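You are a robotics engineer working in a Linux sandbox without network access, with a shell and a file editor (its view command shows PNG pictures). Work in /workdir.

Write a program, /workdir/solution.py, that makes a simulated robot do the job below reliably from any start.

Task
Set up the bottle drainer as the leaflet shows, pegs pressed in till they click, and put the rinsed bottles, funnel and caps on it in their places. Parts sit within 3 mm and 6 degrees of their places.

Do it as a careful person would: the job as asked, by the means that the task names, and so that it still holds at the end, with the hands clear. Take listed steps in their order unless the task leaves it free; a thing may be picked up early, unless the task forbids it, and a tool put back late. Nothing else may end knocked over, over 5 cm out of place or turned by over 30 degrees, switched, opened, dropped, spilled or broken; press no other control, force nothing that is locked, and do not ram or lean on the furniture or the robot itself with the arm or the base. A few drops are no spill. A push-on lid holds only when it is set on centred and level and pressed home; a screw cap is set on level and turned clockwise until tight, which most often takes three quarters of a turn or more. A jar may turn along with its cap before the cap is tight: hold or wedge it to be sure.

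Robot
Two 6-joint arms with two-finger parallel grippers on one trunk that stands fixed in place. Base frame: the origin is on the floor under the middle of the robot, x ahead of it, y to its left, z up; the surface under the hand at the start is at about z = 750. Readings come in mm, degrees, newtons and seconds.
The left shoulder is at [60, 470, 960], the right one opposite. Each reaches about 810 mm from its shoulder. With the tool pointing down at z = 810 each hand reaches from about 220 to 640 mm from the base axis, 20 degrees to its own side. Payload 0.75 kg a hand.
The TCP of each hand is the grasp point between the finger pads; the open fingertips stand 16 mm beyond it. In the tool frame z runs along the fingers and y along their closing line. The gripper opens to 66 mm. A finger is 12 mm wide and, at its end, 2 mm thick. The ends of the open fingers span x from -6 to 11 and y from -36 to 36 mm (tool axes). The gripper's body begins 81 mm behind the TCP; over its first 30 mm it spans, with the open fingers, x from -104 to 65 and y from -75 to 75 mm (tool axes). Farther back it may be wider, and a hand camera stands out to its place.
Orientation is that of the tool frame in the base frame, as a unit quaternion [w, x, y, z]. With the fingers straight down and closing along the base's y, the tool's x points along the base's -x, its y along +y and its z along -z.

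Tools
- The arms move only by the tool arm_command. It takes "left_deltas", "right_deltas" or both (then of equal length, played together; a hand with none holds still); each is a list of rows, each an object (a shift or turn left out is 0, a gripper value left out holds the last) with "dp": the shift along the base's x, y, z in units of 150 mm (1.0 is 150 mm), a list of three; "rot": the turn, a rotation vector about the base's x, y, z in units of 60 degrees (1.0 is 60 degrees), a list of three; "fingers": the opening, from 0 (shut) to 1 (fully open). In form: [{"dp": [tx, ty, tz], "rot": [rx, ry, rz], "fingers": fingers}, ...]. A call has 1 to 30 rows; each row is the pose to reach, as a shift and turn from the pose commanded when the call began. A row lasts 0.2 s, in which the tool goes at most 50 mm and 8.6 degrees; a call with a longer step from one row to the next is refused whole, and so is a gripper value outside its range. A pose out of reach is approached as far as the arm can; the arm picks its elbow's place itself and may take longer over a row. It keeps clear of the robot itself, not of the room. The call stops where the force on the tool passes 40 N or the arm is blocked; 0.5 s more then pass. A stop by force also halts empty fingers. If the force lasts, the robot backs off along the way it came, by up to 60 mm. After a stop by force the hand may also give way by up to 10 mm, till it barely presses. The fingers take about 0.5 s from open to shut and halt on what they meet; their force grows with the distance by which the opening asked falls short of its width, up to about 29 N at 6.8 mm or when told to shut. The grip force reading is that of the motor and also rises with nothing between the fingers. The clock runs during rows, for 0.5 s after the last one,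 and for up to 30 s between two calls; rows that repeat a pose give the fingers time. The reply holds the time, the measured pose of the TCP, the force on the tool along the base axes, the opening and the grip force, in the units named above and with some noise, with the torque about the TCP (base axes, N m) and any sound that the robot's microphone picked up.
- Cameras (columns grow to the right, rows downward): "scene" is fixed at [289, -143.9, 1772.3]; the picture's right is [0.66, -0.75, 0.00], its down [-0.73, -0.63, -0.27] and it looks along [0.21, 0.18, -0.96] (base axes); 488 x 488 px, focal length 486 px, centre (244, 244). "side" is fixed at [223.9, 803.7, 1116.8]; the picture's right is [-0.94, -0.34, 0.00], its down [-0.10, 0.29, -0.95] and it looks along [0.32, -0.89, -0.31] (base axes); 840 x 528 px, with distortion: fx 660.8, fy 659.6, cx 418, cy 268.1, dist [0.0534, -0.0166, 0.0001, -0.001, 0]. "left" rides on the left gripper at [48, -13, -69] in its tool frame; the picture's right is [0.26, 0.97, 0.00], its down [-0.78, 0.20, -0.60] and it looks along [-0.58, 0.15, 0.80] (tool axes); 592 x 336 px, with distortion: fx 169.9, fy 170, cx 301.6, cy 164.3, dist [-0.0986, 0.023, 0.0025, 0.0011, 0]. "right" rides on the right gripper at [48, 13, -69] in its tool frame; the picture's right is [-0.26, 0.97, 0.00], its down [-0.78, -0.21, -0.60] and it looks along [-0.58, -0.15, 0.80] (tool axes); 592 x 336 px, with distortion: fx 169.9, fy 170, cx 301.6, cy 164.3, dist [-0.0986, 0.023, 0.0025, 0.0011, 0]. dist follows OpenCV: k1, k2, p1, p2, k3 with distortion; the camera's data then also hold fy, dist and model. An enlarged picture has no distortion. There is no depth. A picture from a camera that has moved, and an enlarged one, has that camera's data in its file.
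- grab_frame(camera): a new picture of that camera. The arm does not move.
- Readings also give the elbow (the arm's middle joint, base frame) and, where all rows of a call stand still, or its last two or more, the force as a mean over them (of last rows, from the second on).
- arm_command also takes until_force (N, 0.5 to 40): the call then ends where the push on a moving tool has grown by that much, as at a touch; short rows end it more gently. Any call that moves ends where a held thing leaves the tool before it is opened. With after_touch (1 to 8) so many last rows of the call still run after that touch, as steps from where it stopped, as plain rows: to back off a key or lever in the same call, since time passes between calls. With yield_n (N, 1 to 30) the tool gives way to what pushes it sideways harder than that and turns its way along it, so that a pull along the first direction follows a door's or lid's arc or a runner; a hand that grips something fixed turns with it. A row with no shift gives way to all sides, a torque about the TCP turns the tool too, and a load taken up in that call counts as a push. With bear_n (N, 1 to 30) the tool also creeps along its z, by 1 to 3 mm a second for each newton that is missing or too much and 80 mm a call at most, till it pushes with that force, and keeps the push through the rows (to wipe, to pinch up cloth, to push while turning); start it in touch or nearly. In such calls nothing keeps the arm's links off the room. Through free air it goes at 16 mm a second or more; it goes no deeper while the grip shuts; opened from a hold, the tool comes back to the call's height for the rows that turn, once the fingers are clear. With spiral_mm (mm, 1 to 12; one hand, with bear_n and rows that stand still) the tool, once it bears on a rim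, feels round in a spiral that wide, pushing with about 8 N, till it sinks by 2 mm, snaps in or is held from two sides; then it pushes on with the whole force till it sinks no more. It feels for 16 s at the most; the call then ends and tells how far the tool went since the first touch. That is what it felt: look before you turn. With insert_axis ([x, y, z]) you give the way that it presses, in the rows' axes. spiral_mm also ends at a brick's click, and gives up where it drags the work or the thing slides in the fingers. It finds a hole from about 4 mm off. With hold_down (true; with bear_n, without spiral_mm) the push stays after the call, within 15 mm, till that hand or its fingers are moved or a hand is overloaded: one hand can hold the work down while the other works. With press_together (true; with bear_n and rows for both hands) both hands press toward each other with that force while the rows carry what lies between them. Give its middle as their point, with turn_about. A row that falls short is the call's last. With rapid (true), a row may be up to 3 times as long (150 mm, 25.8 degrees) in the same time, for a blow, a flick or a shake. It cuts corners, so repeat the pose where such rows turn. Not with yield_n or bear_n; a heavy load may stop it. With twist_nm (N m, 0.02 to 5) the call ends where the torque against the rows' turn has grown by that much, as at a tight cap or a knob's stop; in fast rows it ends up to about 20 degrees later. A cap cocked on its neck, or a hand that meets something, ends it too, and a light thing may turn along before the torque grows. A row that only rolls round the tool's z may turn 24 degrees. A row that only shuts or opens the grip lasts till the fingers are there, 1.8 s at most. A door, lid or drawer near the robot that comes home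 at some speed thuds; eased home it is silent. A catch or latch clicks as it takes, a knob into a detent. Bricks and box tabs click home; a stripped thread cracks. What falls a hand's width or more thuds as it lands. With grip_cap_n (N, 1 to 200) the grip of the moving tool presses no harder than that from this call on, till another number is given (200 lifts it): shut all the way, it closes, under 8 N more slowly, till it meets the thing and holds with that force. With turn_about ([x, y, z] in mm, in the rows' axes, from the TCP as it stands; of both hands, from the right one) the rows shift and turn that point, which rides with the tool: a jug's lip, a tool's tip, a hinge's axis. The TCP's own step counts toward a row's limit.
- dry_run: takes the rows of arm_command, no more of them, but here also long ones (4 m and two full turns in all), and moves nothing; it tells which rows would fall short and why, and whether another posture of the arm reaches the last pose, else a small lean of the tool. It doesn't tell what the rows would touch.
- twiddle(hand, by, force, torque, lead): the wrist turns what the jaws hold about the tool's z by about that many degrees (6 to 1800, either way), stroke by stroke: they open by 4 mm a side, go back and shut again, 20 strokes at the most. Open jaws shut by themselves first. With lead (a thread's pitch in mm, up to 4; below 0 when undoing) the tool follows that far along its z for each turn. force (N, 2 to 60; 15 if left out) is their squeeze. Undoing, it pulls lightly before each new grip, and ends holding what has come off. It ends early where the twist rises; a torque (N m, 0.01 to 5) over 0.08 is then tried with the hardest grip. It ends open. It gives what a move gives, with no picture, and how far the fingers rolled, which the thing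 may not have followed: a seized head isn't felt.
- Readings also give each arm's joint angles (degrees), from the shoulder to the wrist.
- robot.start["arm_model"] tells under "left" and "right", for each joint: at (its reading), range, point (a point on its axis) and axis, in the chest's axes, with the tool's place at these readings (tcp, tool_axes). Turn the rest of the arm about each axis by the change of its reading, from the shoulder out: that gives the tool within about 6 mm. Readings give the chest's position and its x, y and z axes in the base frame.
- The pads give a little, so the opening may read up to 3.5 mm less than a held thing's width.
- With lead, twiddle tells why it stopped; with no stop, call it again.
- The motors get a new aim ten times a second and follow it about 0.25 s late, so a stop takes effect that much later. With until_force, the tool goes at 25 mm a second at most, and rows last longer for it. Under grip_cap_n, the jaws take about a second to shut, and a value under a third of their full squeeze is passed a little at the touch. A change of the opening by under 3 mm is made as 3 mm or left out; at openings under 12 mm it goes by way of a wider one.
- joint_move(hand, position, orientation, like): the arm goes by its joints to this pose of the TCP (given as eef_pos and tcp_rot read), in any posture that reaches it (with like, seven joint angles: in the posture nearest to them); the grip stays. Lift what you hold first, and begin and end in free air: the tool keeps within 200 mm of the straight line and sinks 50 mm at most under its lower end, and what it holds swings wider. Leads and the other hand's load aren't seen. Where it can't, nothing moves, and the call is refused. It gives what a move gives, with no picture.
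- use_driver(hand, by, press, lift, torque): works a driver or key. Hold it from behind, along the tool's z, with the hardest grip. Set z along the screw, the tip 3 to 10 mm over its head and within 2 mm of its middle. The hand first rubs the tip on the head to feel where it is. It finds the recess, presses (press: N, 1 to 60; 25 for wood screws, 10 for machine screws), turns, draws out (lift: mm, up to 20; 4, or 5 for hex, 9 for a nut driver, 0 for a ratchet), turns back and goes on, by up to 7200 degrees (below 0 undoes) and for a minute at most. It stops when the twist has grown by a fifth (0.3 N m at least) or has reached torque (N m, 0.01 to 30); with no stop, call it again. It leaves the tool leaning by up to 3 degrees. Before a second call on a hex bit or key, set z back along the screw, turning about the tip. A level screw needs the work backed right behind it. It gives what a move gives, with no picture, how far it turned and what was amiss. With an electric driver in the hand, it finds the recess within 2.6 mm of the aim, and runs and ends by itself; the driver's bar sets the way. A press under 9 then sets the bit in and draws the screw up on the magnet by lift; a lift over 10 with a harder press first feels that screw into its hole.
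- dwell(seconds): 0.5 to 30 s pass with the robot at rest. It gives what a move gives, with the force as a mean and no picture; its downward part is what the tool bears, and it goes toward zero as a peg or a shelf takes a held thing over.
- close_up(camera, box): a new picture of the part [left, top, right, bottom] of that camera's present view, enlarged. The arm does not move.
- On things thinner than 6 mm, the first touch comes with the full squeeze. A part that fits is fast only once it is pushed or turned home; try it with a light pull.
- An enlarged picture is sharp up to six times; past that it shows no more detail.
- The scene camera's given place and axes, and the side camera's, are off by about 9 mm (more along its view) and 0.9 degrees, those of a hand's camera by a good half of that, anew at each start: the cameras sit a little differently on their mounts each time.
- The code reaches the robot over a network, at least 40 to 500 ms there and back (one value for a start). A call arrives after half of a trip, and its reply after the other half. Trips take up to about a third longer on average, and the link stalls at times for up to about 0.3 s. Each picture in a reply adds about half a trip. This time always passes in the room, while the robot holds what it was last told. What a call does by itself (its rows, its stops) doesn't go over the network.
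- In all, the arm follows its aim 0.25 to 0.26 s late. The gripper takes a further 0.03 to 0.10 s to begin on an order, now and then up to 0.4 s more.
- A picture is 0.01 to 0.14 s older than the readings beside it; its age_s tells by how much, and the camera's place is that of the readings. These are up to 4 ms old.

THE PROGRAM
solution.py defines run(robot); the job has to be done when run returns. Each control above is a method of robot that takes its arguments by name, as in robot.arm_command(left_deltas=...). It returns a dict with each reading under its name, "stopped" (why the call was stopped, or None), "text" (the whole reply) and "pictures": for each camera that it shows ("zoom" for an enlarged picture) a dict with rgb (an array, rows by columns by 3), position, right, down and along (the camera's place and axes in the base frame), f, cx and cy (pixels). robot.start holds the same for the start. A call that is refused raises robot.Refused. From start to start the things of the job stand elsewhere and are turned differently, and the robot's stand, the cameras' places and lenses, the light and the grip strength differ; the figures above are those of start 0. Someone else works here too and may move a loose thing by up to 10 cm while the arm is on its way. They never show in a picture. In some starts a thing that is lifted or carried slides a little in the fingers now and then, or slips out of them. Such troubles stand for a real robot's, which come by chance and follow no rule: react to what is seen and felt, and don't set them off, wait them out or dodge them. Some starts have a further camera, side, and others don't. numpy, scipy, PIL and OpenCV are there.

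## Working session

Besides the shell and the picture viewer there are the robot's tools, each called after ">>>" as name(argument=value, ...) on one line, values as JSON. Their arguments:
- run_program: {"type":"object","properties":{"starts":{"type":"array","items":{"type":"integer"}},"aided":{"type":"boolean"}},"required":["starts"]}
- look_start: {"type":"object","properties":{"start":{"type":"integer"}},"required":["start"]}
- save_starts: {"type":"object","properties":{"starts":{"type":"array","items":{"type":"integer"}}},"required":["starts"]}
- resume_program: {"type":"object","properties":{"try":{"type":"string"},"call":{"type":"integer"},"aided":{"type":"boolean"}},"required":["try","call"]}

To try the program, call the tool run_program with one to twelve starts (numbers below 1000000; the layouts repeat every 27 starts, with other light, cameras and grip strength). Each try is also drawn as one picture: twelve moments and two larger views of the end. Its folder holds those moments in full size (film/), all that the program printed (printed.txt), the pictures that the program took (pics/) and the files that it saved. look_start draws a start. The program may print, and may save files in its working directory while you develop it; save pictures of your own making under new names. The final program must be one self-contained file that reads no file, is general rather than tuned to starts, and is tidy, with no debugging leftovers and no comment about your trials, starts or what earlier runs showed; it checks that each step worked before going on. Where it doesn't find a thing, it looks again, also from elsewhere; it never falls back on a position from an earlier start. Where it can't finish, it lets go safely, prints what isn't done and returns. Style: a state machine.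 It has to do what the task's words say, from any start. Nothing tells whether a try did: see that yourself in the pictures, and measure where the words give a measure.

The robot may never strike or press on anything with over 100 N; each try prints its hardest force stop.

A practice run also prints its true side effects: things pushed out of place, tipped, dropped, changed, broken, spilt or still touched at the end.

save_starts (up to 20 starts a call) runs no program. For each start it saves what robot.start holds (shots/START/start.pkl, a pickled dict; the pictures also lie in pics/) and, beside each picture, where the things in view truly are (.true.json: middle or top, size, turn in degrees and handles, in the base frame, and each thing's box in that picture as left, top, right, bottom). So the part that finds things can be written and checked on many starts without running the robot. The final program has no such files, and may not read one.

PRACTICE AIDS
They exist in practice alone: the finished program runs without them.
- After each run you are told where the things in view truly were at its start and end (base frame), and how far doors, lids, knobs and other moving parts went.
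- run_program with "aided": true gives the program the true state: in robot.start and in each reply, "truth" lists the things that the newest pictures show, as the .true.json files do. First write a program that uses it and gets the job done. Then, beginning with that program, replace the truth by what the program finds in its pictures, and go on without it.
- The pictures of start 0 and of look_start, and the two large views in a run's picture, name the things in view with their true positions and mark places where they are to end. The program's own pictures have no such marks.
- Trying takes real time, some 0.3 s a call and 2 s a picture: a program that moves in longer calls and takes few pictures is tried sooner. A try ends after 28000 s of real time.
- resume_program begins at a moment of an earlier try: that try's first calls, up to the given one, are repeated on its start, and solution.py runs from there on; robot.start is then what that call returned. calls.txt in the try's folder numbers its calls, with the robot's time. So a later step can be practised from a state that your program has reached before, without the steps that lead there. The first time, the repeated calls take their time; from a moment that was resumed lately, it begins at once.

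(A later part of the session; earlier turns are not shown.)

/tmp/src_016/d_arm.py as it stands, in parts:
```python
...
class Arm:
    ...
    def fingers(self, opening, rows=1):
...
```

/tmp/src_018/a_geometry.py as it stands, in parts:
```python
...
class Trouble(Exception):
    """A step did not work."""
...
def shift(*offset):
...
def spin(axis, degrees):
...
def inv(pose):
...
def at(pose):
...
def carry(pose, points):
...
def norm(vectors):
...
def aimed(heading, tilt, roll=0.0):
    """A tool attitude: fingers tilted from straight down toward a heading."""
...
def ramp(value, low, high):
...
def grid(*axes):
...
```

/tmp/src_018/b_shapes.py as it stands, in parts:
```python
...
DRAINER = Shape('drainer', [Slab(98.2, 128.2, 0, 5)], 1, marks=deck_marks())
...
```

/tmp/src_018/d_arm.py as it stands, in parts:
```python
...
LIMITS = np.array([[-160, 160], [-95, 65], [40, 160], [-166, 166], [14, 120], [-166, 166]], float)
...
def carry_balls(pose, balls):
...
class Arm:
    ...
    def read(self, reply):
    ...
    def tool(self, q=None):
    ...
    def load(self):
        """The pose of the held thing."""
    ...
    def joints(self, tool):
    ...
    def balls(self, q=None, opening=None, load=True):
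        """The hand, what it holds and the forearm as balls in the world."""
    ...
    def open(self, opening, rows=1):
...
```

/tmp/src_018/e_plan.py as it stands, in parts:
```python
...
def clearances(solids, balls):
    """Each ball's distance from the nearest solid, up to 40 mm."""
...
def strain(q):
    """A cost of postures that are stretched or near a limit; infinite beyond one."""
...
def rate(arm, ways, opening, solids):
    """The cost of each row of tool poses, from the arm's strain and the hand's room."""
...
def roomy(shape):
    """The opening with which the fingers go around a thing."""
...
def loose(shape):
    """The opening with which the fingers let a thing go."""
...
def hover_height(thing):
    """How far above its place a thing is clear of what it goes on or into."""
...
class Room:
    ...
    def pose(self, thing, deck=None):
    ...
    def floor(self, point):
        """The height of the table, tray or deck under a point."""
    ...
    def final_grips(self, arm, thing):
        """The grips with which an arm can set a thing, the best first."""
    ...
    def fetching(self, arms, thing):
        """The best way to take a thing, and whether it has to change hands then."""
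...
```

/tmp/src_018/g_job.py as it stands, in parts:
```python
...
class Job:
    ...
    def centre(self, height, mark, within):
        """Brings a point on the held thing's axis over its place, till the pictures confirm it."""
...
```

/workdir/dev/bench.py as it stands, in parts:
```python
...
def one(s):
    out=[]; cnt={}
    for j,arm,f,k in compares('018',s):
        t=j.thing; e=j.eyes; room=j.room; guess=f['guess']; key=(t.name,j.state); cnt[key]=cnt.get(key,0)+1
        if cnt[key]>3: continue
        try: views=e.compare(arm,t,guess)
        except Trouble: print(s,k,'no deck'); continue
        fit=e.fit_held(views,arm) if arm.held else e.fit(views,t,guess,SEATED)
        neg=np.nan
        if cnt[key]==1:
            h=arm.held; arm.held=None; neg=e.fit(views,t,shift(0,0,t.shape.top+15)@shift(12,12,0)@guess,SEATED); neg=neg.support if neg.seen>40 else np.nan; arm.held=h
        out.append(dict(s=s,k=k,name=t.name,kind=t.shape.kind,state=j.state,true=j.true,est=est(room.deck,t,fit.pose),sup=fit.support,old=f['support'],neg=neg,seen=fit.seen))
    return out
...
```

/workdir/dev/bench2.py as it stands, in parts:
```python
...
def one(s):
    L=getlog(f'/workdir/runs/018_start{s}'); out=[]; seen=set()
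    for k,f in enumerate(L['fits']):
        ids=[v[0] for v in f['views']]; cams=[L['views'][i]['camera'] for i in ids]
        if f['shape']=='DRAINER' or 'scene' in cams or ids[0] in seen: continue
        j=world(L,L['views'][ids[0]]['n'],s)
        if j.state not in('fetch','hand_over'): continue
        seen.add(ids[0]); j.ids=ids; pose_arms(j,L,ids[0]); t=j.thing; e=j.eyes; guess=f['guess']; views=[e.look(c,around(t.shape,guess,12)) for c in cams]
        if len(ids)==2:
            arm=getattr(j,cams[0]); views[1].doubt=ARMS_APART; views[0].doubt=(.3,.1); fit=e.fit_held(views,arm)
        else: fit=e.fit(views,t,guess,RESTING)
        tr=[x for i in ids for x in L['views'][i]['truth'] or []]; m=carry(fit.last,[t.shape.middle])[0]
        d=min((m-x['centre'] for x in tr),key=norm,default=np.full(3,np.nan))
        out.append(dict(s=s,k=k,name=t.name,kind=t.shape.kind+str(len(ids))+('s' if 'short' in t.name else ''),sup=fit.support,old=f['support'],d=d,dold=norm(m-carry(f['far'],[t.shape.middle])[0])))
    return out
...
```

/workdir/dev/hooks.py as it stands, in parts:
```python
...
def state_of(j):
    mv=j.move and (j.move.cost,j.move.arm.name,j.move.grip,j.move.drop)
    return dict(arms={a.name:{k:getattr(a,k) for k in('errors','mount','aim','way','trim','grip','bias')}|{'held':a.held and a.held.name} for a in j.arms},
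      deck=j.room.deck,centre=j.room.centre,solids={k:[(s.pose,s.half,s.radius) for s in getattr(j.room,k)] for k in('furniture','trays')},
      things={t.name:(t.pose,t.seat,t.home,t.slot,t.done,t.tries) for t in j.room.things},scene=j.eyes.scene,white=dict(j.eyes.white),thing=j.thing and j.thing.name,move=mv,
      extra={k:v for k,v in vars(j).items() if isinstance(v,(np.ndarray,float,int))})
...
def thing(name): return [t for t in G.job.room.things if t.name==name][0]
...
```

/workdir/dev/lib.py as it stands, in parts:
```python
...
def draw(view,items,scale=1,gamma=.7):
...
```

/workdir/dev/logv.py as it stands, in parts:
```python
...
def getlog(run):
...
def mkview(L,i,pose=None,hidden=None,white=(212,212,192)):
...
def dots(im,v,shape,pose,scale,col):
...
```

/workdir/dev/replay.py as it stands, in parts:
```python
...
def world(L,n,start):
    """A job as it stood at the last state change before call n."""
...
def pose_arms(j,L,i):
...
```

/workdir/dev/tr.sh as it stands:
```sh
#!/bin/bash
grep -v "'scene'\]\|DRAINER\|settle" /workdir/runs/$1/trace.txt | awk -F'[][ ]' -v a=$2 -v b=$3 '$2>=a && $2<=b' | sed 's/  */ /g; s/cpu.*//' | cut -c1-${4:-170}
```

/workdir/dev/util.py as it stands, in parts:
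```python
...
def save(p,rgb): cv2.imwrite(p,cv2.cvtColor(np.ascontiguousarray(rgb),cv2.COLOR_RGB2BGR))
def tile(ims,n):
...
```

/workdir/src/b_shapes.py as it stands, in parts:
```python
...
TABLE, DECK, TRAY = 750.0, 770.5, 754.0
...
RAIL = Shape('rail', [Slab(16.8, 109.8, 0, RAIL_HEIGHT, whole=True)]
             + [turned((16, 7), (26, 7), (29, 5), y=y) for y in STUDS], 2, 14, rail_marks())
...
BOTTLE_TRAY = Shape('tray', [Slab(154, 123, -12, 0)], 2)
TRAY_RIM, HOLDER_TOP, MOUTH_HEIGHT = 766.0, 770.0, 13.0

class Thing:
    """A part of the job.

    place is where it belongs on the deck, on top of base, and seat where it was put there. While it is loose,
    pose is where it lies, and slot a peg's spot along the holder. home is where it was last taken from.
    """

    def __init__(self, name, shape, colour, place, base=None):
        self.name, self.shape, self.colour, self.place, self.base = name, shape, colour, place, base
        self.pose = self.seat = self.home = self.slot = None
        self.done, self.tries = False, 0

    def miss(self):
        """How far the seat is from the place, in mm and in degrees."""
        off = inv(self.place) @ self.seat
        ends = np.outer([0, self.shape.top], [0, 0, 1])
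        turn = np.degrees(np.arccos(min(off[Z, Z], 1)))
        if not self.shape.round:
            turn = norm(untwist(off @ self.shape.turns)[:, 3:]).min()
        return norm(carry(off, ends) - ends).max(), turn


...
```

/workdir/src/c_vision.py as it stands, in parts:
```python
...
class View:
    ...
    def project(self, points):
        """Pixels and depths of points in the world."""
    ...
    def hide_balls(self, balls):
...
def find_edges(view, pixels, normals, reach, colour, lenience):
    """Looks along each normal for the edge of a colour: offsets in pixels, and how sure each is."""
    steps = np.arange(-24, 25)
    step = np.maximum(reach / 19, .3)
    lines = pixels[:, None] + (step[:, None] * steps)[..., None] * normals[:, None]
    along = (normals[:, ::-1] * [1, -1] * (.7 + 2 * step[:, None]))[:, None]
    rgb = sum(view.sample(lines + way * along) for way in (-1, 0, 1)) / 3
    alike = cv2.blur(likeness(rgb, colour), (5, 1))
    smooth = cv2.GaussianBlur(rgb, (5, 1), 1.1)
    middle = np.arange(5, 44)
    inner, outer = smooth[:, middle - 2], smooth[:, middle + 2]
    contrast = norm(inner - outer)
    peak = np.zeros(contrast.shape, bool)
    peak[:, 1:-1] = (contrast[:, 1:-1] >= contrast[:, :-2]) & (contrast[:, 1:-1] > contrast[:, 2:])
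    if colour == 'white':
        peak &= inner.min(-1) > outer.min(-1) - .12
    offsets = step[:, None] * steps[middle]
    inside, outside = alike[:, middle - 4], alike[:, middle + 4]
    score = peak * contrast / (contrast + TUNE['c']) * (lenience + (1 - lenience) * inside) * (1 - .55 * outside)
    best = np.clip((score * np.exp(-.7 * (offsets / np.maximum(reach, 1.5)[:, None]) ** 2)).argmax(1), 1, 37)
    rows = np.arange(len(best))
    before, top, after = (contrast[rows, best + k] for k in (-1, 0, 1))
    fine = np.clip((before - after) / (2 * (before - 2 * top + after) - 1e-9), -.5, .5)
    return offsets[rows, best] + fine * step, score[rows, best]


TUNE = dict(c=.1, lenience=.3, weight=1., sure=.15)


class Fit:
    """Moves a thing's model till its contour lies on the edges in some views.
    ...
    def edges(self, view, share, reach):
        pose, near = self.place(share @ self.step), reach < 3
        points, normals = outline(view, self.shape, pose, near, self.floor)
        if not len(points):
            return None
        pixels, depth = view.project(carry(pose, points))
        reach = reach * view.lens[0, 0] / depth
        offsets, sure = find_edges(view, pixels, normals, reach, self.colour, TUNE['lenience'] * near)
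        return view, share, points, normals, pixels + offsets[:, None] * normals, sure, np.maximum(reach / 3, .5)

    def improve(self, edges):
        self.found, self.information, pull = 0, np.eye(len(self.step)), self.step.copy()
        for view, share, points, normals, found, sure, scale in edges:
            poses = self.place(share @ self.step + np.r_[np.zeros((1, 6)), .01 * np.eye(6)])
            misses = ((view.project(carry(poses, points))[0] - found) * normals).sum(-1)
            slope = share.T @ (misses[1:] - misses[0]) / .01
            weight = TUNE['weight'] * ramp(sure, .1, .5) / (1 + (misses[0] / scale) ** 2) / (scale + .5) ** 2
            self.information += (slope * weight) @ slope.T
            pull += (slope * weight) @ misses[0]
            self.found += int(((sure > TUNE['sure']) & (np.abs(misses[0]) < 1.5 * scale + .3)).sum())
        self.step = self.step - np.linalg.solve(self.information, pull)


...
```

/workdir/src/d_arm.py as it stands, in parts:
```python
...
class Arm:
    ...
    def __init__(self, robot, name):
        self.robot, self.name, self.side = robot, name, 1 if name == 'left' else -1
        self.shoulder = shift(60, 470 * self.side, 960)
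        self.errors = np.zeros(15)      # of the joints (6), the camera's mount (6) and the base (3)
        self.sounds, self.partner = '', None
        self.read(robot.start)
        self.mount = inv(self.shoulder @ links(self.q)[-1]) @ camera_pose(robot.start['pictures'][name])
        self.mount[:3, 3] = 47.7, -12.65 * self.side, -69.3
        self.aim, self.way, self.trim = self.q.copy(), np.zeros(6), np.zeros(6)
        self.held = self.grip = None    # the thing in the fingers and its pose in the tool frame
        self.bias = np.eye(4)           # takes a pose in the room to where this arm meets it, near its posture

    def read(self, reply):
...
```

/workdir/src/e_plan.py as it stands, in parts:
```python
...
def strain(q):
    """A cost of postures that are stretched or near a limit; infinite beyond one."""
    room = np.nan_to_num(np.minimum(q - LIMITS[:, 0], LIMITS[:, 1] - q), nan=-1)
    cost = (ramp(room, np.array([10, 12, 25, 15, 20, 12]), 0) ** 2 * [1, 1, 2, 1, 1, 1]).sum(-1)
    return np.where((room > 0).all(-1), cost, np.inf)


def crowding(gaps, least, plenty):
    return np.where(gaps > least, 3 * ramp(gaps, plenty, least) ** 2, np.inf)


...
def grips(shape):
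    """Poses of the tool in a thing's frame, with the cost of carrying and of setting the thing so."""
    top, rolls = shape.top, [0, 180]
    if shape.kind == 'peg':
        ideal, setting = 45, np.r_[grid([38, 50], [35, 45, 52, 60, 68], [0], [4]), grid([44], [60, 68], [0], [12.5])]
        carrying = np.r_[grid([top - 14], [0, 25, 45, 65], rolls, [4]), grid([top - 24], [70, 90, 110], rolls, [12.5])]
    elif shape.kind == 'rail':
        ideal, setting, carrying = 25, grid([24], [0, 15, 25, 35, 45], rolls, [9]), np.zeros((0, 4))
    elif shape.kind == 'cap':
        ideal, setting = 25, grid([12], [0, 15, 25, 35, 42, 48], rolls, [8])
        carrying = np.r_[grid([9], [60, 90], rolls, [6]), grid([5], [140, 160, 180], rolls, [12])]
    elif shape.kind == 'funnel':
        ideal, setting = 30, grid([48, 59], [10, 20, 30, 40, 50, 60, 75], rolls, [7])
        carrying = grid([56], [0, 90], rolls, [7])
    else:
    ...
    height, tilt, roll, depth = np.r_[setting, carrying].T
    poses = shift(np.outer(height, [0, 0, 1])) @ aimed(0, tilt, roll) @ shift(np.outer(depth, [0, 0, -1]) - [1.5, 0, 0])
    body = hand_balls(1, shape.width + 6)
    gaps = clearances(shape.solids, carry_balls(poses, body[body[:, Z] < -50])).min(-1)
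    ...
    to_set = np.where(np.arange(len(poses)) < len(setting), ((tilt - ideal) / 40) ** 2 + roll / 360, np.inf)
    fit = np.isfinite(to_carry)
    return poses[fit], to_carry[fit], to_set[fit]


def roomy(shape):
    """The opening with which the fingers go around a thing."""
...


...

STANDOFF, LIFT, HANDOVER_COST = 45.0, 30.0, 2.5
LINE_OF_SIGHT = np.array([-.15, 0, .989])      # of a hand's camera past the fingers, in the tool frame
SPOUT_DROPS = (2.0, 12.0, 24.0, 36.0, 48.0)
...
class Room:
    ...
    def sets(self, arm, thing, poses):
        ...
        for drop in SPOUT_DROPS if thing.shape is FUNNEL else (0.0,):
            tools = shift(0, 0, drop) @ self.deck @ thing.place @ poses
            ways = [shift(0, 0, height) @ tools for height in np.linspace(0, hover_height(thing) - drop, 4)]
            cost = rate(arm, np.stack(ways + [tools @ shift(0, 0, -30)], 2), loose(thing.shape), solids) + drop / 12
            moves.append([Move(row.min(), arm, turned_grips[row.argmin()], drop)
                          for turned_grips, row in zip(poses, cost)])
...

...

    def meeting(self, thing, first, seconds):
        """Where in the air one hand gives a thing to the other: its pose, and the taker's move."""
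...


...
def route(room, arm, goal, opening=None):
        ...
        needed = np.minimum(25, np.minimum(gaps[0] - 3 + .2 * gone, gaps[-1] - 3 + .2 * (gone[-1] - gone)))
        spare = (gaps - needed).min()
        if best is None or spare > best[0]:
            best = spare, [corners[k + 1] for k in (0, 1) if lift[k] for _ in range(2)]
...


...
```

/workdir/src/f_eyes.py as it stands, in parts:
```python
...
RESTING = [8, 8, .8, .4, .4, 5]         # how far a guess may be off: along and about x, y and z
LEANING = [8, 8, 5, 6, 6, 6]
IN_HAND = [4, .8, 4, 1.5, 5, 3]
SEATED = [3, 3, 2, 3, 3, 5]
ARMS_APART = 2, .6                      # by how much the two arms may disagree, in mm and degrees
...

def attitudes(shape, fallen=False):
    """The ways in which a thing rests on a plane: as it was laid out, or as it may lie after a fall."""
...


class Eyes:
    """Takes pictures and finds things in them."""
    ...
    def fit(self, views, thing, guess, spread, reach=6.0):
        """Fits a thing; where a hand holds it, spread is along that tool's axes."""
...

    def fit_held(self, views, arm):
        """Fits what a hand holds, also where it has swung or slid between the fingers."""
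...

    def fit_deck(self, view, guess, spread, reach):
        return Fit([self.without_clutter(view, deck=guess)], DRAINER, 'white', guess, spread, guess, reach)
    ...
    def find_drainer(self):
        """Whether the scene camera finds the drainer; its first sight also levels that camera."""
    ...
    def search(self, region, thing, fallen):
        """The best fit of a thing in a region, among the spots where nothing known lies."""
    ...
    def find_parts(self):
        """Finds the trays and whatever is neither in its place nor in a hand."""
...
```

View /workdir/v/log.png

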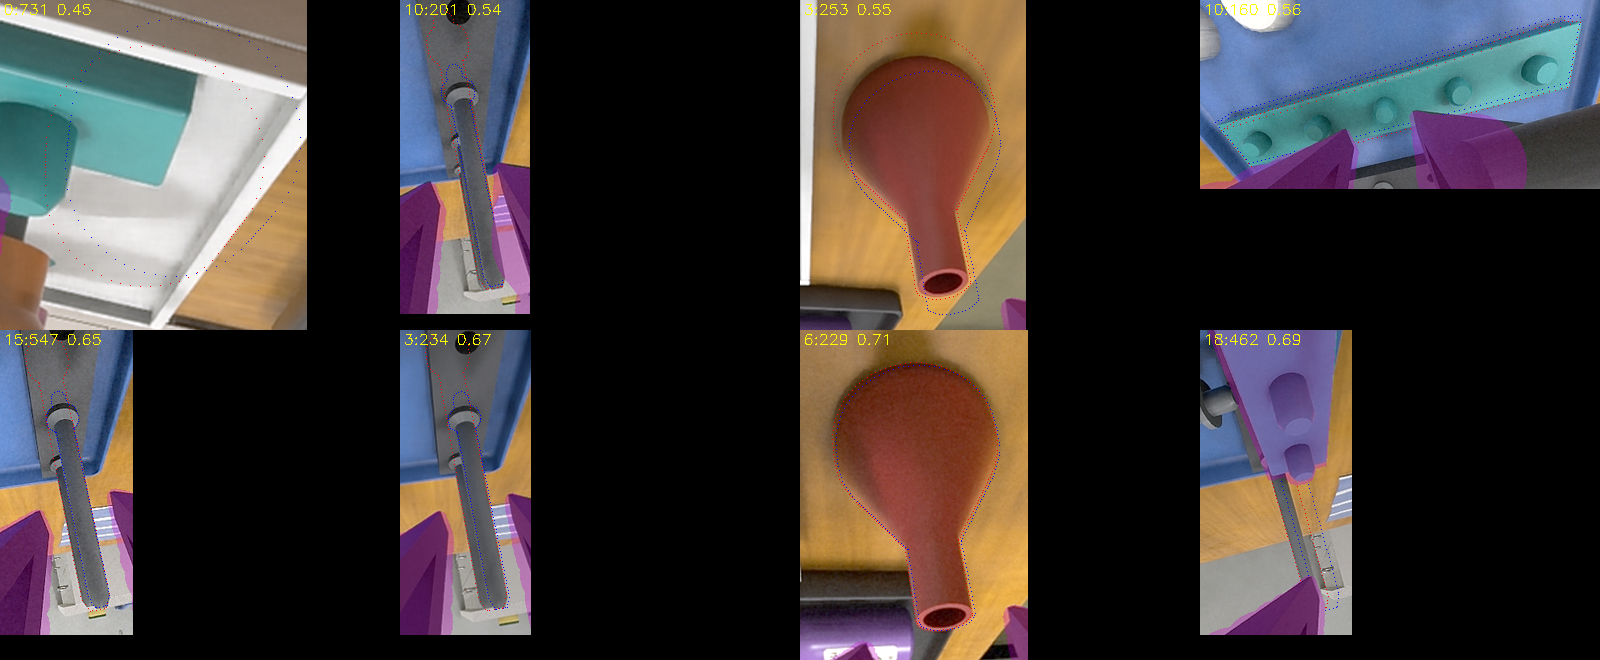

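```bash
cd /workdir/src; python - <<'EOF'
p='f_eyes.py'; s=open(p).read()
a=s.index('    def fit_held'); b=s.index('    def fit_deck')
s=s[:a]+'''    def best_fit(self, views, thing, starts):
        """Fits a thing from one start after the other, till a fit is beyond doubt."""
        fits = []
        for start in starts:
            if not fits or max(fit.support for fit in fits) < .85:
                fits.append(self.fit(views, thing, *start))
        return max(fits, key=lambda fit: fit.support * ramp(fit.seen, 0, 40) + .04 * (fit is fits[0]))

    def fit_loose(self, views, thing, guess, spread=RESTING):
        nearby = [(shift(offset) @ guess, spread, 3.5) for offset in grid([0, -6, 6], [0, -6, 6], [0])]
        return self.best_fit(views, thing, [(guess, spread, 6)] + nearby + [(guess, LEANING, 9)])

    def fit_held(self, views, arm):
        """Fits what a hand holds, also where it has swung or slid between the fingers."""
        swung = [(arm.tool() @ spin(Y, swing) @ arm.grip, SLIPPED, 13) for swing in (0, 10, -10, 22, -22, 36, -36)]
        return self.best_fit(views, arm.held, [(arm.load(), IN_HAND, 6), (arm.load(), IN_HAND, 3)] + swung)

'''+s[b:]
s=s.replace("IN_HAND = [4, .8, 4, 1.5, 5, 3]\n","IN_HAND = [4, 1, 4, 1.5, 5, 3]\nSLIPPED = [8, 1, 8, 3, 8, 5]\n")
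open(p,'w').write(s)
EOF
cd ../dev; sed -i 's/else: fit=e.fit(views,t,guess,RESTING)/else: fit=e.fit_loose(views,t,guess)/' bench2.py; sed -i 's/else e.fit(views,t,guess,SEATED)$/else e.fit_loose(views,t,guess,SEATED)/; s/neg=e.fit(views,t,shift/neg=e.fit_loose(views,t,shift/' bench.py
export OMP_NUM_THREADS=1 OPENBLAS_NUM_THREADS=1; python bench2.py;  python regr.py 018 0:731 10:201 3:253 10:160 15:547 3:234 6:229 18:462; python bench.py | cut -c1-200
```

```text
bottle1 45 sup [0.89 0.98 1.  ] old [0.85 0.93 0.99] [-2.2   0.24  0.7 ] [2.8  2.5  0.23]
bottle2 29 sup [0.88 0.92 0.96] old [0.47 0.49 0.73] [-0.87  0.15  0.12] [2.34 1.72 1.91]
cap1 26 sup [0.07 0.15 0.92] old [0.   0.   0.49] [-0.83 -0.03  0.24] [2.53 2.32 0.2 ]
funnel1 14 sup [0.71 0.8  0.99] old [0.35 0.44 0.92] [-1.62  0.8   0.14] [2.   2.78 0.38]
peg1 36 sup [0.95 0.96 0.99] old [0.78 0.83 0.86] [0.24 0.27 0.46] [2.92 2.97 0.44]
peg1s 35 sup [0.27 0.75 0.87] old [0.05 0.58 0.68]
peg2 2 sup [0.99 0.99 0.99] old [0.68 0.71 0.82] [-4.05 -1.13  0.94] [1.95 0.34 0.01]
rail1 12 sup [0.85 0.87 0.95] old [0.97 0.98 0.99] [0.03 0.9  0.69] [3.57 2.54 0.48]
low: 3:2004:cap 1:0.07 3:1647:cap 1:0.13 3:1885:cap 1:0.13 3:1766:cap 1:0.17 18:181:left s:0.27 0:731:cap 1:0.52 18:252:left s:0.70 18:322:left s:0.70 6:229:funnel:0.71 10:210:middle:0.74 18:462:left s:0.75 18:392:left s:0.76 10:201:left s:0.77 6:1854:cap 1:0.78 3:253:funnel:0.79 6:189:left s:0.81 0:477:middle:0.82 6:198:middle:0.83 15:578:funnel:0.83 2:141:left s:0.83 13:166:middle:0.84 8:161:left s:0.84
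0:731 [-1.8 -4.8  4.6 -0.3 -4.5 -1.3]
10:201 [ 1.2 -0.7  0.9  0.  -0.5  0. ]
3:253 [ 5.2 -4.3 -2.7  0.4 -0.1  0. ]
10:160 [ 2.3  0.7  1.5 -0.3 -0.3 -0.1]
15:547 [-0.3  2.   0.3 -0.  -0.  -0. ]
3:234 [-0.6  0.2 -0.3 -0.  -0.1 -0. ]
6:229 [ 1.  -0.7  0.  -0.2  0.1  0. ]
18:462 [-3.1 -5.  -4.   3.2 -0.3  0. ]
long peg      n 80 sup [0.93 0.94 0.98] neg [0.32 0.55 0.6 ] mean [0.07 0.19 0.27 0.14 0.  ] sd [0.66 0.44 0.36 0.37 0.89] p95 1.3
short peg     n 67 sup [0.89 0.92 0.97] neg [0.38 0.52 0.61]
rail          n 43 sup [0.78 0.82 0.93] neg [0.32 0.52 0.63] mean [-0.12  0.3   0.61  0.44 -0.02] sd [0.4  0.55 0.53 0.72 0.36] p95 1.2
bottle high   n145 sup [0.83 0.86 0.95] neg [0.19 0.31 0.36] mean [ 0.45  0.2  -0.22  0.16  2.07] sd [0.69 0.73 0.61 0.55 1.46] p95 1.9
bottle low    n 88 sup [0.79 0.84 0.94] neg [0.2  0.34 0.37] mean [ 0.11  0.07 -0.3   0.14  0.94] sd [0.59 0.59 0.64 0.67 1.28] p95 1.6
bottle seated n 54 sup [0.83 0.87 0.94] neg [0.19 0.28 0.35] mean [ 0.2   0.11 -0.22  0.31  0.62] sd [0.61 0.53 0.66 0.42 1.25] p95 1.4
funnel        n 25 sup [0.87 0.88 0.93] neg [0.24 0.33 0.39] mean [ 0.46  0.05 -0.02  0.23 -2.09] sd [0.64 0.54 0.41 0.52 2.38] p95 1.6
cap           n 50 sup [0.78 0.86 0.95] neg [0.44 0.58 0.59] mean [-0.42  0.09  0.92 -0.19 10.94] sd [ 0.46  0.55  0.34  0.56 23.46] p95 1.3
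low: 8:659:cap 2:0.78 0:459:cap ra:0.78 8:292:green :0.79 8:144:cap ra:0.81 8:132:cap ra:0.82 8:296:green :0.82 10:418:green :0.82 13:705:cap 3:0.82 2:650:yellow:0.83 4:172:cap ra:0.83 1:221:green :0.
bad: 10:296:funnel:[-2.5  2.5  0.2] 10:418:green :[ 3.   0.2 -1.1] 10:326:green :[ 0.1  2.9 -0.6] 10:358:green :[ 0.   2.6 -0.2] 10:300:funnel:[-1.6  2.   0. ] 10:310:green :[ 1.   2.2 -0.8] 3:1545:pi
```

View /workdir/v/log.png

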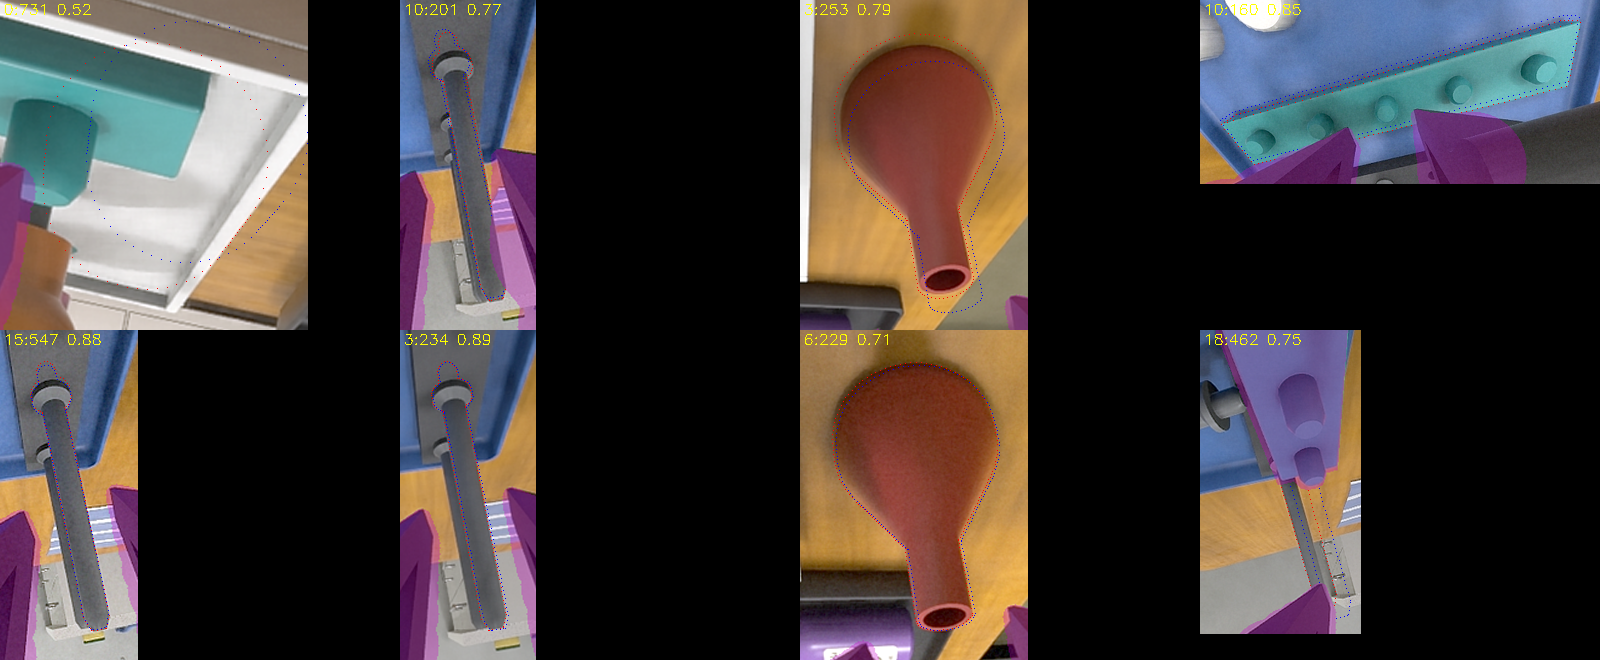

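```bash
cd /workdir/dev; cat > surv.py <<'EOF'
"""python surv.py RUN [start:call ...]: replays surveys with the present source"""
from replay import *
import multiprocessing as mp
run=sys.argv[1]
NAME=lambda t:{'peg':'long peg','rail':'cap rail','cap':'rinsed cap','funnel':'small funnel'}.get(t.shape.kind,'rinsed '+t.name)
def survey(s,n,L):
    j=world(L,n+1,s); ids=[i for i,v in enumerate(L['views']) if v['n']>n and v['camera']=='scene']; nxt=min([k for k in L['states'] if k>n]+[1e9]); ids=[i for i in ids if L['views'][i]['n']<=nxt]
    if len(ids)<2: return
    pose_arms(j,L,ids[0]); used=[]
    def look(camera,points,whole=False):
        c=[]
        for i in ids:
            v=mkview(L,i,pose=j.eyes.scene,white=j.eyes.white['scene']); u,_=v.project(points); c.append((np.abs((u.min(0)+u.max(0))/2-v.size/2).max()+abs(np.ptp(u,axis=0).max()-460),i,v))
        _,i,v=min(c,key=lambda x:x[:2]); used.append(v)
        for arm in j.arms: v.hide_balls(arm.balls(load=False)+[0,0,0,4])
        return v
    j.eyes.look=look; t0=time.time(); ok=j.eyes.find_drainer()
    if ok and len(ids)>2: j.eyes.find_parts()
    tr=[x for i in ids for x in L['views'][i]['truth'] or []]; d=[x for x in tr if x['name']=='bottle drainer'][0]; off=(at(j.room.deck)-d['centre'])*[1,1,0]; msg=[] if ok else ['NO DRAINER']
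    for t in j.room.things:
        if t.seat is None and t.slot is None and not any(a.held is t for a in j.arms) and ok and len(ids)>2:
            if t.pose is None: msg.append(t.name+'?')
            else:
                m=carry(t.pose,[t.shape.middle])[0]-off; e=min([norm(m-x['centre']) for x in tr if x['name']==NAME(t)]+[99])
                if e>9: msg.append(f'{t.name} off {e:.0f} {m.round()}')
    return j,used,f'{s}:{n} {time.time()-t0:.1f}s views {len(ids)} '+'; '.join(msg)
def one(s):
    L=getlog(f'/workdir/runs/{run}_start{s}'); ns=[n for n,st in L['states'].items() if st['state']=='survey']
    return [r[2] for r in (survey(s,n,L) for n in ns[:3]+ns[3:][-1:]) if r]
if __name__=='__main__':
    if len(sys.argv)>2:
        ims=[]
        for a in sys.argv[2:]:
            s,n=map(int,a.split(':')); j,used,msg=survey(s,n,getlog(f'/workdir/runs/{run}_start{s}')); print(msg)
            for v in used[2:]:
                im=draw(v,[])
                for t in j.room.things:
                    if j.room.pose(t) is not None: dots(im,v,t.shape,j.room.pose(t),1,(255,0,0))
                ims.append(im)
        save('/workdir/v/log.png',tile(ims,3))
    else:
        starts=[int(d.split('start')[1]) for d in glob.glob(f'/workdir/runs/{run}_*')]
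        with mp.Pool(2) as p: print('\n'.join(sum(p.map(one,sorted(starts),1),[])))
EOF
export OMP_NUM_THREADS=1 OPENBLAS_NUM_THREADS=1; time python surv.py 018
```

```text
0:4 2.9s views 5 
0:45 2.8s views 5 
0:85 3.0s views 5 
0:724 0.9s views 5 
1:4 2.9s views 4 
1:550 1.0s views 4 
1:570 1.1s views 4 
1:585 1.1s views 4 
2:4 3.0s views 4 
2:433 1.7s views 4 
2:441 1.6s views 4 
2:477 1.6s views 4 
3:4 3.3s views 5 
3:242 4.4s views 5 
3:255 4.7s views 5 
3:717 2.7s views 5 
4:4 3.1s views 4 
6:4 3.1s views 5 
6:260 2.7s views 5 
6:273 2.8s views 5 
6:320 2.8s views 5 
8:4 3.1s views 4 
8:202 2.9s views 4 
8:495 0.9s views 4 
8:612 0.7s views 4 
10:4 3.1s views 4 
13:4 2.6s views 4 
13:378 1.6s views 4 
13:420 1.6s views 4 
13:707 0.3s views 2 NO DRAINER
15:4 2.9s views 5 
15:47 3.2s views 5 
15:674 0.9s views 5 
18:4 3.0s views 4 
18:179 3.1s views 4 
18:193 3.0s views 4 
18:222 3.1s views 4 
19:4 3.0s views 4 
19:43 3.1s views 4 
real	0m51.266s
user	1m34.823s
sys	0m0.823s
```

```bash
cd /workdir/dev; cat > an29.py <<'EOF'
import glob,re,numpy as np,sys
np.set_printoptions(precision=2,suppress=True)
R={}
for d in glob.glob(f'/workdir/runs/{sys.argv[1]}_*'):
    state=None; k=0
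    for l in open(d+'/trace.txt'):
        m=re.search(r'== (\w+) (.*?) (left|right|cpu| )',l)
        if m: state=m.group(1); k=0
        m=re.search(r'steer (\w+) err \[(.*)\]',l)
        if m:
            e=np.array(m.group(2).split(),float); s=1 if m.group(1)=='left' else -1; r=np.array([.7,-.7*s]); t=np.array([.7*s,.7])
            R.setdefault((state,min(k,2)),[]).append([e[:2]@r,e[:2]@t*s,e[2],np.linalg.norm(e[3:])]); k+=1
for k,v in sorted(R.items()): v=np.array(v); print(k,len(v),'radial,tang,z,rot mean',v.mean(0),'sd',v.std(0))
EOF
python an29.py 018; ./tr.sh 018_start19 46 135 200
```

```text
('adjust', 0) 19 radial,tang,z,rot mean [-0.41  0.13  0.47  0.42] sd [0.76 1.32 1.04 0.23]
('adjust', 1) 19 radial,tang,z,rot mean [-0.02 -0.19  0.14  0.29] sd [0.83 0.7  0.82 0.12]
('align', 0) 198 radial,tang,z,rot mean [-0.23 -0.21 -0.18  0.33] sd [0.79 0.8  1.74 0.14]
('align', 1) 15 radial,tang,z,rot mean [-0.13 -0.04  0.16  0.35] sd [0.69 0.87 1.5  0.13]
('align', 2) 10 radial,tang,z,rot mean [0.21 0.16 0.26 1.07] sd [0.94 1.01 1.38 2.05]
('draw_near', 0) 3 radial,tang,z,rot mean [-0.4  -1.54  0.26  0.4 ] sd [0.62 0.16 0.73 0.06]
('fetch', 0) 151 radial,tang,z,rot mean [-0.34  0.63  0.56  0.73] sd [0.91 3.62 2.95 2.71]
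('fetch', 1) 151 radial,tang,z,rot mean [-0.25  0.55  0.63  0.72] sd [1.04 3.96 3.28 2.62]
('hand_over', 0) 31 radial,tang,z,rot mean [-0.2   0.23 -0.32  0.25] sd [0.68 0.65 1.13 0.11]
('hand_over', 1) 26 radial,tang,z,rot mean [ 0.11  0.3  -0.01  0.31] sd [0.61 0.36 1.52 0.16]
('hand_over', 2) 26 radial,tang,z,rot mean [-0.16  0.12  0.68  0.25] sd [0.53 0.64 0.91 0.13]
('lower', 0) 58 radial,tang,z,rot mean [ 0.31 -0.02  1.81  0.43] sd [1.06 0.95 3.15 0.31]
('lower', 1) 53 radial,tang,z,rot mean [-0.22 -0.08  0.33  0.33] sd [0.93 1.04 1.36 0.13]
('lower', 2) 53 radial,tang,z,rot mean [-0.27 -0.01  0.01  0.32] sd [0.78 1.02 1.28 0.16]
('put_back', 0) 4 radial,tang,z,rot mean [2.02 5.72 7.52 4.62] sd [ 3.77  9.58 11.35  7.57]
('relay', 0) 4 radial,tang,z,rot mean [0.71 0.04 1.69 0.44] sd [1.71 0.4  3.44 0.26]
('set_down', 0) 90 radial,tang,z,rot mean [-0.1   0.11  0.13  0.31] sd [0.85 0.91 1.38 0.17]
('set_down', 1) 12 radial,tang,z,rot mean [-0.27  0.02 -0.27  0.51] sd [1.01 1.49 0.87 0.29]
('set_down', 2) 9 radial,tang,z,rot mean [-0.4  -0.27 -0.7   0.45] sd [1.07 0.76 1.82 0.17]
[49 92] found cap rail[ 476 -343 776] funnel[626 179 787] green bottle[614 252 772] pink bottle[609 327 772] purple bottle[463 168 770] orange bottle[459 243 770] yellow bottle[454 318 770] cap 1[ 410
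[49 92] == fetch left long peg 
[51 103] fit#166 LONG_PEG teal ['right'] sup 0.95/177 [ 1.1 0.5 -0.2 -0.1 -0.2 -0.3] 
[52 104] steer right err [ 0.16 0.26 -0.04 0.02 0.07 -0. ]
[53 106] steer right err [-0.27 0.23 0.54 0.03 0.06 0.02]
[54 107] gripped right 7.4 N 29.1
[55 109] == hand_over left long peg right h117 tilt65 head-45 roll180 
[59 123] steer left err [-0.43 0.2 0.74 0.18 0.15 -0.22]
[61 123] fit#167 LONG_PEG teal ['right', 'left'] sup 0.96/160 [-0.3 -0. -0.9 0. 1.3 -0.3] [-0.5 2. -0.4 0. 0. 0. ]
[62 125] steer left err [ 0.92 0.36 0.72 -0.34 -0.27 0.24]
[63 126] steer left err [-0.07 -0.56 0.67 -0.17 -0.05 0.15]
[64 128] gripped left 8.5 N 28.6
[66 132] == align left long peg left h49 tilt60 head60 roll0 
[72 146] fit#171 LONG_PEG teal ['left', 'scene', 'right'] sup 0.98/321 [ 0.4 -0.1 1.9 0. -0.2 -0. ] [ 0.3 0. 0.4 0.1 0.1 -0.1]
[72 146] measure slide 2.1 offset [ 3.5 -0.3 28.5] top [ 2.7 -0.2] turn [-0. -0.3 -0.2] bias [-1.3 -0.5 -0.1 0.1 -0.1 0. ]
[73 147] steer left err [ 0.64 0.34 1.52 -0.23 0.02 0.08]
[76 150] creep 3 [0.6 0.1 1.5] -> [-0.3 -0.3 -0.2 0. -0.1 -0.1]
[79 150] fit#175 LONG_PEG teal ['left', 'scene', 'right'] sup 0.99/313 [-0. 0.2 1. -0. 0.2 -0.2] [ 0.1 0.2 -0. 0. -0. -0.1]
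[79 150] measure slide 1.4 offset [-0.3 -0.5 16.7] top [-0.4 -0.4] turn [-0. -0. 0.] bias [-0.7 -0.3 -0.5 0. 0.1 -0.1]
[79 150] == press left long peg left h48 tilt60 head-15 roll0 
[80 153] push 3 offset [ 0.61 -0.25 5.31] F [-5.9, 7.9, 9.2]
[81 155] reply: heard: snap
[81 155] push 12 offset [-0.28 0.47 -0.72] F [1.9, -1.5, 14.9]
[84 159] == fetch middle long peg 
[87 168] fit#176 LONG_PEG teal ['right'] sup 0.86/195 [ 0.8 0.5 0.3 0.1 -0. -0. ] 
[88 169] steer right err [-0.62 -0.33 -0.39 -0.16 0.31 0.13]
[89 171] steer right err [-0.29 0.13 -0.29 -0.13 -0.11 -0.4 ]
[90 172] gripped right 8.3 N 28.5
[91 173] == align middle long peg right h49 tilt60 head-45 roll0 
[97 187] fit#180 LONG_PEG teal ['right', 'scene', 'left'] sup 0.97/266 [ 0.7 -0. -0.1 0.1 0.1 -0.7] [ 0.1 -0. 0.4 -0. 0.1 0.1]
[97 187] measure slide 1.2 offset [ 1.6 0.3 29. ] top [0.1 1.2] turn [-0.4 -0.7 0.2] bias [-0.1 -0. -0.2 0. -0.1 -0. ]
[98 189] steer right err [ 1.12 0.59 1.99 0.08 -0.33 -0.19]
[99 190] creep 1 [1.5 0.7 2. ] -> [ 0.3 -0.5 -0.4 -0.3 -0. -0.2]
[102 190] fit#184 LONG_PEG teal ['right', 'scene', 'left'] sup 0.98/267 [ 0.1 -0. 0.1 0. -0. 0. ] [-0. 0.2 0.4 -0.1 0.1 0.2]
[102 190] measure slide 0.2 offset [-0.1 -0.1 16.6] top [0.4 0.5] turn [-0.2 0.2 -0.2] bias [ 0.3 -0.2 -0.3 0. -0.4 -0. ]
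[102 190] == press middle long peg right h48 tilt60 head60 roll0 
[103 193] push 3 offset [0.12 0.65 5.55] F [-6.7, -4.1, 9.2]
[104 194] reply: heard: snap
[104 194] push 12 offset [-1.21 -1. -0.61] F [-4.7, -1.4, 16.9]
[107 198] == fetch right long peg 
[111 212] fit#185 LONG_PEG teal ['right'] sup 0.85/195 [ 2.4 -0.8 0.9 -0.1 -0.1 -0.1] 
[112 213] steer right err [-1.01 -0.49 0.76 0.01 0.24 -0.25]
[113 215] steer right err [-0.34 0.31 0.84 -0.19 0.23 0.4 ]
[114 216] gripped right 8.3 N 28.8
[115 218] == align right long peg right h37 tilt45 head-45 roll0 
[121 230] fit#189 LONG_PEG teal ['right', 'scene', 'left'] sup 0.84/207 [ 2. -0.2 -0. 0.1 0.5 -0.1] [ 0.2 -0.2 -0. -0. 0. 0. ]
[121 230] measure slide 2.4 offset [-0.9 -2.5 26.9] top [-0.3 -0.9] turn [-0.7 0.2 -0.3] bias [ 0. -0. -0.6 -0. -0. -0. ]
[122 232] steer right err [-1.36 0.59 -0.9 -0.18 0.08 0.38]
[127 237] creep 5 [-1.4 0.4 -0.9] -> [-0.2 0.2 -1.3 0.1 0. 0.1]
[130 237] fit#193 LONG_PEG teal ['right', 'scene', 'left'] sup 0.84/199 [ 0. 0. -0.1 0. 0. -0.1] [ 0.1 -0. 0. 0. 0. -0. ]
[130 237] measure slide 0.1 offset [-0.1 0.1 15.5] top [-0.1 0. ] turn [ 0. -0. 0.1] bias [-0.1 0. -0.4 0. -0.1 -0.1]
[130 237] == press right long peg right h38 tilt45 head60 roll0 
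[131 239] push 3 offset [-0.15 0.59 5.63] F [-0.8, -1.3, 7.2]
[132 241] reply: heard: snap
[132 241] push 12 offset [-2.2 -0.75 -0.56] F [10.1, 4.4, 15.7]
[135 245] == fetch cap rail 
```

```bash
cd /workdir/src; python - <<'EOF'
p='c_vision.py'; s=open(p).read()
s=s.replace("TUNE = dict(c=.1, lenience=.3, weight=1., sure=.15)\n\n\n","").replace("TUNE['c']",".1").replace("TUNE['lenience']",".3").replace("TUNE['weight'] * ","").replace("TUNE['sure']",".15")
s=s.replace('''    """Looks along each normal for the edge of a colour: offsets in pixels, and how sure each is."""''','''    """Looks along each normal for the edge of a colour: offsets in pixels, and how sure each is.

    lenience is what an edge of another colour counts, as at a label, a highlight or a shadow.
    """''')
open(p,'w').write(s)

p='b_shapes.py'; s=open(p).read()
s=s.replace("TRAY_RIM, HOLDER_TOP, MOUTH_HEIGHT = 766.0, 770.0, 13.0","TRAY_RIM, HOLDER_TOP, MOUTH_HEIGHT = 766.0, 770.0, 14.0")
s=s.replace("""    pose is where it lies, and slot a peg's spot along the holder. home is where it was last taken from.
""","""    pose is where it lies, and slot a peg's spot along the holder.
""").replace("self.pose = self.seat = self.home = self.slot = None","self.pose = self.seat = self.slot = None")
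open(p,'w').write(s)

p='d_arm.py'; s=open(p).read()
s=s.replace("        self.bias = np.eye(4)           # takes a pose in the room to where this arm meets it, near its posture\n","")
s=s.replace("        self.held = self.grip = None    # the thing","        self.held = self.grip = None    # the thing")
open(p,'w').write(s)

p='e_plan.py'; s=open(p).read()
s=s.replace('''    """A cost of postures that are stretched or near a limit; infinite beyond one."""
    room = np.nan_to_num(np.minimum(q - LIMITS[:, 0], LIMITS[:, 1] - q), nan=-1)
    cost = (ramp(room, np.array([10, 12, 25, 15, 20, 12]), 0) ** 2 * [1, 1, 2, 1, 1, 1]).sum(-1)
    return np.where((room > 0).all(-1), cost, np.inf)


def crowding(gaps, least, plenty):
    return np.where(gaps > least, 3 * ramp(gaps, plenty, least) ** 2, np.inf)
''','''    """A cost of postures that are stretched or near a limit; it soars past one."""
    room = np.nan_to_num(np.minimum(q - LIMITS[:, 0], LIMITS[:, 1] - q), nan=-9)
    cost = ramp(room, np.array([10, 12, 25, 15, 20, 12]), 0) ** 2 * [1, 1, 2, 1, 1, 1] + 4 * np.maximum(-room, 0)
    return np.where((room > -4).all(-1), cost.sum(-1), np.inf)


def crowding(gaps, least, plenty):
    """A cost of narrow gaps; it soars under the least one."""
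    cost = 3 * ramp(gaps, plenty, least) ** 2 + 4 * np.maximum(least - gaps, 0)
    return np.where(gaps > least - 4, cost, np.inf)
''')
s=s.replace('''    poses = shift(np.outer(height, [0, 0, 1])) @ aimed(0, tilt, roll) @ shift(np.outer(depth, [0, 0, -1]) - [1.5, 0, 0])
''','''    poses = shift(np.outer(height, [0, 0, 1])) @ aimed(FACET if shape.kind == 'bottle' else 0, tilt, roll)
    poses = poses @ shift(np.outer(depth, [0, 0, -1]) - [1.5, 0, 0])
''')
s=s.replace("    fit = np.isfinite(to_carry)\n","    fit = gaps > 2\n")
s=s.replace('''STANDOFF, LIFT, HANDOVER_COST = 45.0, 30.0, 2.5
''','''def rail_way(side):
    """Poses of the rail from its place, for the arm on one side.

    The corner farthest from the shoulder dips into the trough first. The rail then slides against the trough's end
    and its side, which square it, and is laid flat.
    """
    out = np.array([1, -side, 1])
    corner = out * [16.8, 109.8, 0]
    x, y, z, roll, pitch = np.transpose([(-3, -3, 13, 8, 1.2), (-3, -3, 3.5, 8, 1.2), (-3, 3, 3.5, 8, 1.2),
                                         (-3, 2.5, 3, 8, 0), (3, 1.5, 3, 8, 0), (2.5, 1.5, 2, 0, 0)])
    return shift(corner + out * np.c_[x, y, z]) @ spin(X, side * pitch) @ spin(Y, roll) @ shift(-corner)


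STANDOFF, LIFT, HANDOVER_COST = 45.0, 30.0, 2.5
FACET = 4.7                                    # off its wide axis, a bottle has flats that lie well on the pads
''')
s=s.replace('''            tools = shift(0, 0, drop) @ self.deck @ thing.place @ poses
            ways = [shift(0, 0, height) @ tools for height in np.linspace(0, hover_height(thing) - drop, 4)]
            cost = rate(arm, np.stack(ways + [tools @ shift(0, 0, -30)], 2), loose(thing.shape), solids) + drop / 12
''','''            place = shift(0, 0, drop) @ self.deck @ thing.place
            ways = [shift(0, 0, height) @ place @ poses for height in np.linspace(0, hover_height(thing) - drop, 4)]
            ways += [place @ poses @ shift(0, 0, -back) for back in (STANDOFF / 2, STANDOFF)]
            ways += [place @ rail_way(arm.side)[-2] @ poses] if thing.shape is RAIL else []
            cost = rate(arm, np.stack(ways, 2), loose(thing.shape), solids) + drop / 12
''')
s=s.replace('''    def meeting(self''','''    def aside(self, arm):
        """The tool's pose for laying what it holds on a free spot, as level as the hand can."""
        shape, solids = arm.held.shape, self.solids(arm.held)
        spots = grid(self.centre[X] + np.arange(-220, 61, 28), self.centre[Y] + np.arange(-420, 421, 28), [0])
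        spots[:, Z] = [self.floor(spot) for spot in spots]
        spots = spots[spots[:, Z] < DECK]
        rests = np.r_[spin(Z, np.arange(0, 360, 15)) @ attitudes(shape, True)[0], attitudes(shape, True)[::2]]
        rolls = shape.turns[::max(1, len(shape.turns) // 12)]
        turned_tools = (rests[:, None] @ rolls).reshape(-1, 4, 4) @ inv(arm.grip)
        for swing in (0, 15, -15, 35, -35, 60, -60):
            tools = turned_tools @ spin(Y, swing)
            balls = carry_balls(tools @ arm.grip, shape.balls)
            anchors = np.c_[balls[..., :2].mean(1), (balls[..., Z] - balls[..., 3]).min(1) - 1]
            tools = (shift(spots[:, None] - anchors) @ tools).reshape(-1, 4, 4)
            cost = strain(arm.joints(tools)) + 2 * tools[:, Z, Z] + np.random.default_rng(0).random(len(tools))
            tools = tools[np.argsort(cost)[:1500]]
            balls = carry_balls(shift(0, 0, 12) @ tools @ arm.grip, shape.balls[::3])
            tools = tools[clearances(solids, balls).min(-1) > 11.5][:200]
            ways = np.stack([tools, shift(0, 0, LIFT) @ tools, tools @ shift(0, 0, -STANDOFF)], 1)
            cost = rate(arm, ways, loose(shape), solids) if len(tools) else [np.inf]
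            if min(cost) < 6:
                return tools[np.argmin(cost)]
        raise Trouble(f'there is no spot to put the {arm.held.name} down')

    def meeting(self''')
s=s.replace("        spare = (gaps - needed).min()\n","        spare = (gaps - needed).min() - 50 * (gaps.min() < min(gaps[0], 0) - 3)\n")
open(p,'w').write(s)

# attitudes moves to the planning part
p='f_eyes.py'; s=open(p).read()
a=s.index('def attitudes('); b=s.index('class Eyes'); att=s[a:b]; s=s[:a]+s[b:]
open(p,'w').write(s)
p='e_plan.py'; s=open(p).read(); s=s.replace('def roomy(shape):',att+'def roomy(shape):'); open(p,'w').write(s)
EOF
cd ../dev; cat > plan2.py <<'EOF'
from replay import *
def J(run,s,n): 
    L=getlog(f'/workdir/runs/{run}_start{s}'); j=world(L,n,s); i=max(i for i,v in enumerate(L['views']) if v['n']<=n); pose_arms(j,L,i); return j,L
def desc(g):
    z=g[:3,Z]; p=at(g@shift(1.5,0,6)); return 'h%.0f tilt%.0f head%.0f roll%d'%(p[Z],np.degrees(np.arccos(-z[Z])),np.degrees(np.arctan2(z[Y],z[X])),0 if g[Z,X]<=0 else 180)
EOF
sed -i 's/t.pose,t.seat,t.home,t.slot,t.done,t.tries=st\[.things.\]\[t.name\]/t.pose,t.seat,t.slot,t.done,t.tries=(lambda v:v[:2]+v[-3:])(st["things"][t.name])/' replay.py hooks.py; sed -i 's/(t.pose,t.seat,t.home,t.slot,t.done,t.tries)/(t.pose,t.seat,t.slot,t.done,t.tries)/' hooks.py
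grep TROUBLE ../runs/018_start2/trace.txt | cut -c1-120 | head -20
python - <<'EOF'
from plan2 import *
j,L=J('018',2,441)
for t in j.room.things:
    if t.name in('orange bottle','yellow bottle'):
        for arm in j.arms: print(t.name,arm.name,[(round(m.cost,1),desc(m.grip)) for m in j.room.final_grips(arm,t)[:4]])
        m,p=j.room.fetching(j.arms,t); print(m.cost,m.arm.name,desc(m.grip),p)
EOF
```

```text
[429 746] TROUBLE fetch orange bottle no hand can bring the orange bottle to its place
[439 760] TROUBLE fetch orange bottle no hand can bring the orange bottle to its place
[445 760] TROUBLE fetch orange bottle no hand can bring the orange bottle to its place
[451 760] TROUBLE fetch orange bottle no hand can bring the orange bottle to its place
[457 760] TROUBLE fetch orange bottle no hand can bring the orange bottle to its place
[463 760] TROUBLE fetch orange bottle no hand can bring the orange bottle to its place
[469 760] TROUBLE fetch orange bottle no hand can bring the orange bottle to its place
[475 760] TROUBLE fetch orange bottle no hand can bring the orange bottle to its place
[542 872] TROUBLE set_down yellow bottle the yellow bottle does not come to rest over its place
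[545 878] TROUBLE hand_over yellow bottle the hands cannot meet to pass the yellow bottle
[547 878] TROUBLE hand_over yellow bottle the hands cannot meet to pass the yellow bottle
[549 878] TROUBLE hand_over yellow bottle the hands cannot meet to pass the yellow bottle
[551 878] TROUBLE hand_over yellow bottle the hands cannot meet to pass the yellow bottle
orange bottle right []
orange bottle left [(np.float64(0.1), 'h40 tilt65 head5 roll0'), (np.float64(0.1), 'h59 tilt65 head5 roll0'), (np.float64(0.1), 'h71 tilt65 head5 roll0'), (np.float64(0.1), 'h39 tilt55 head5 roll0')]Traceback (most recent call last):
  File "<stdin>", line 6, in <module>
  File "/workdir/src/e_plan.py", line 230, in fetching
    raise Trouble(f'no hand can bring the {thing.name} to its place')
lib.Trouble: no hand can bring the orange bottle to its place
```

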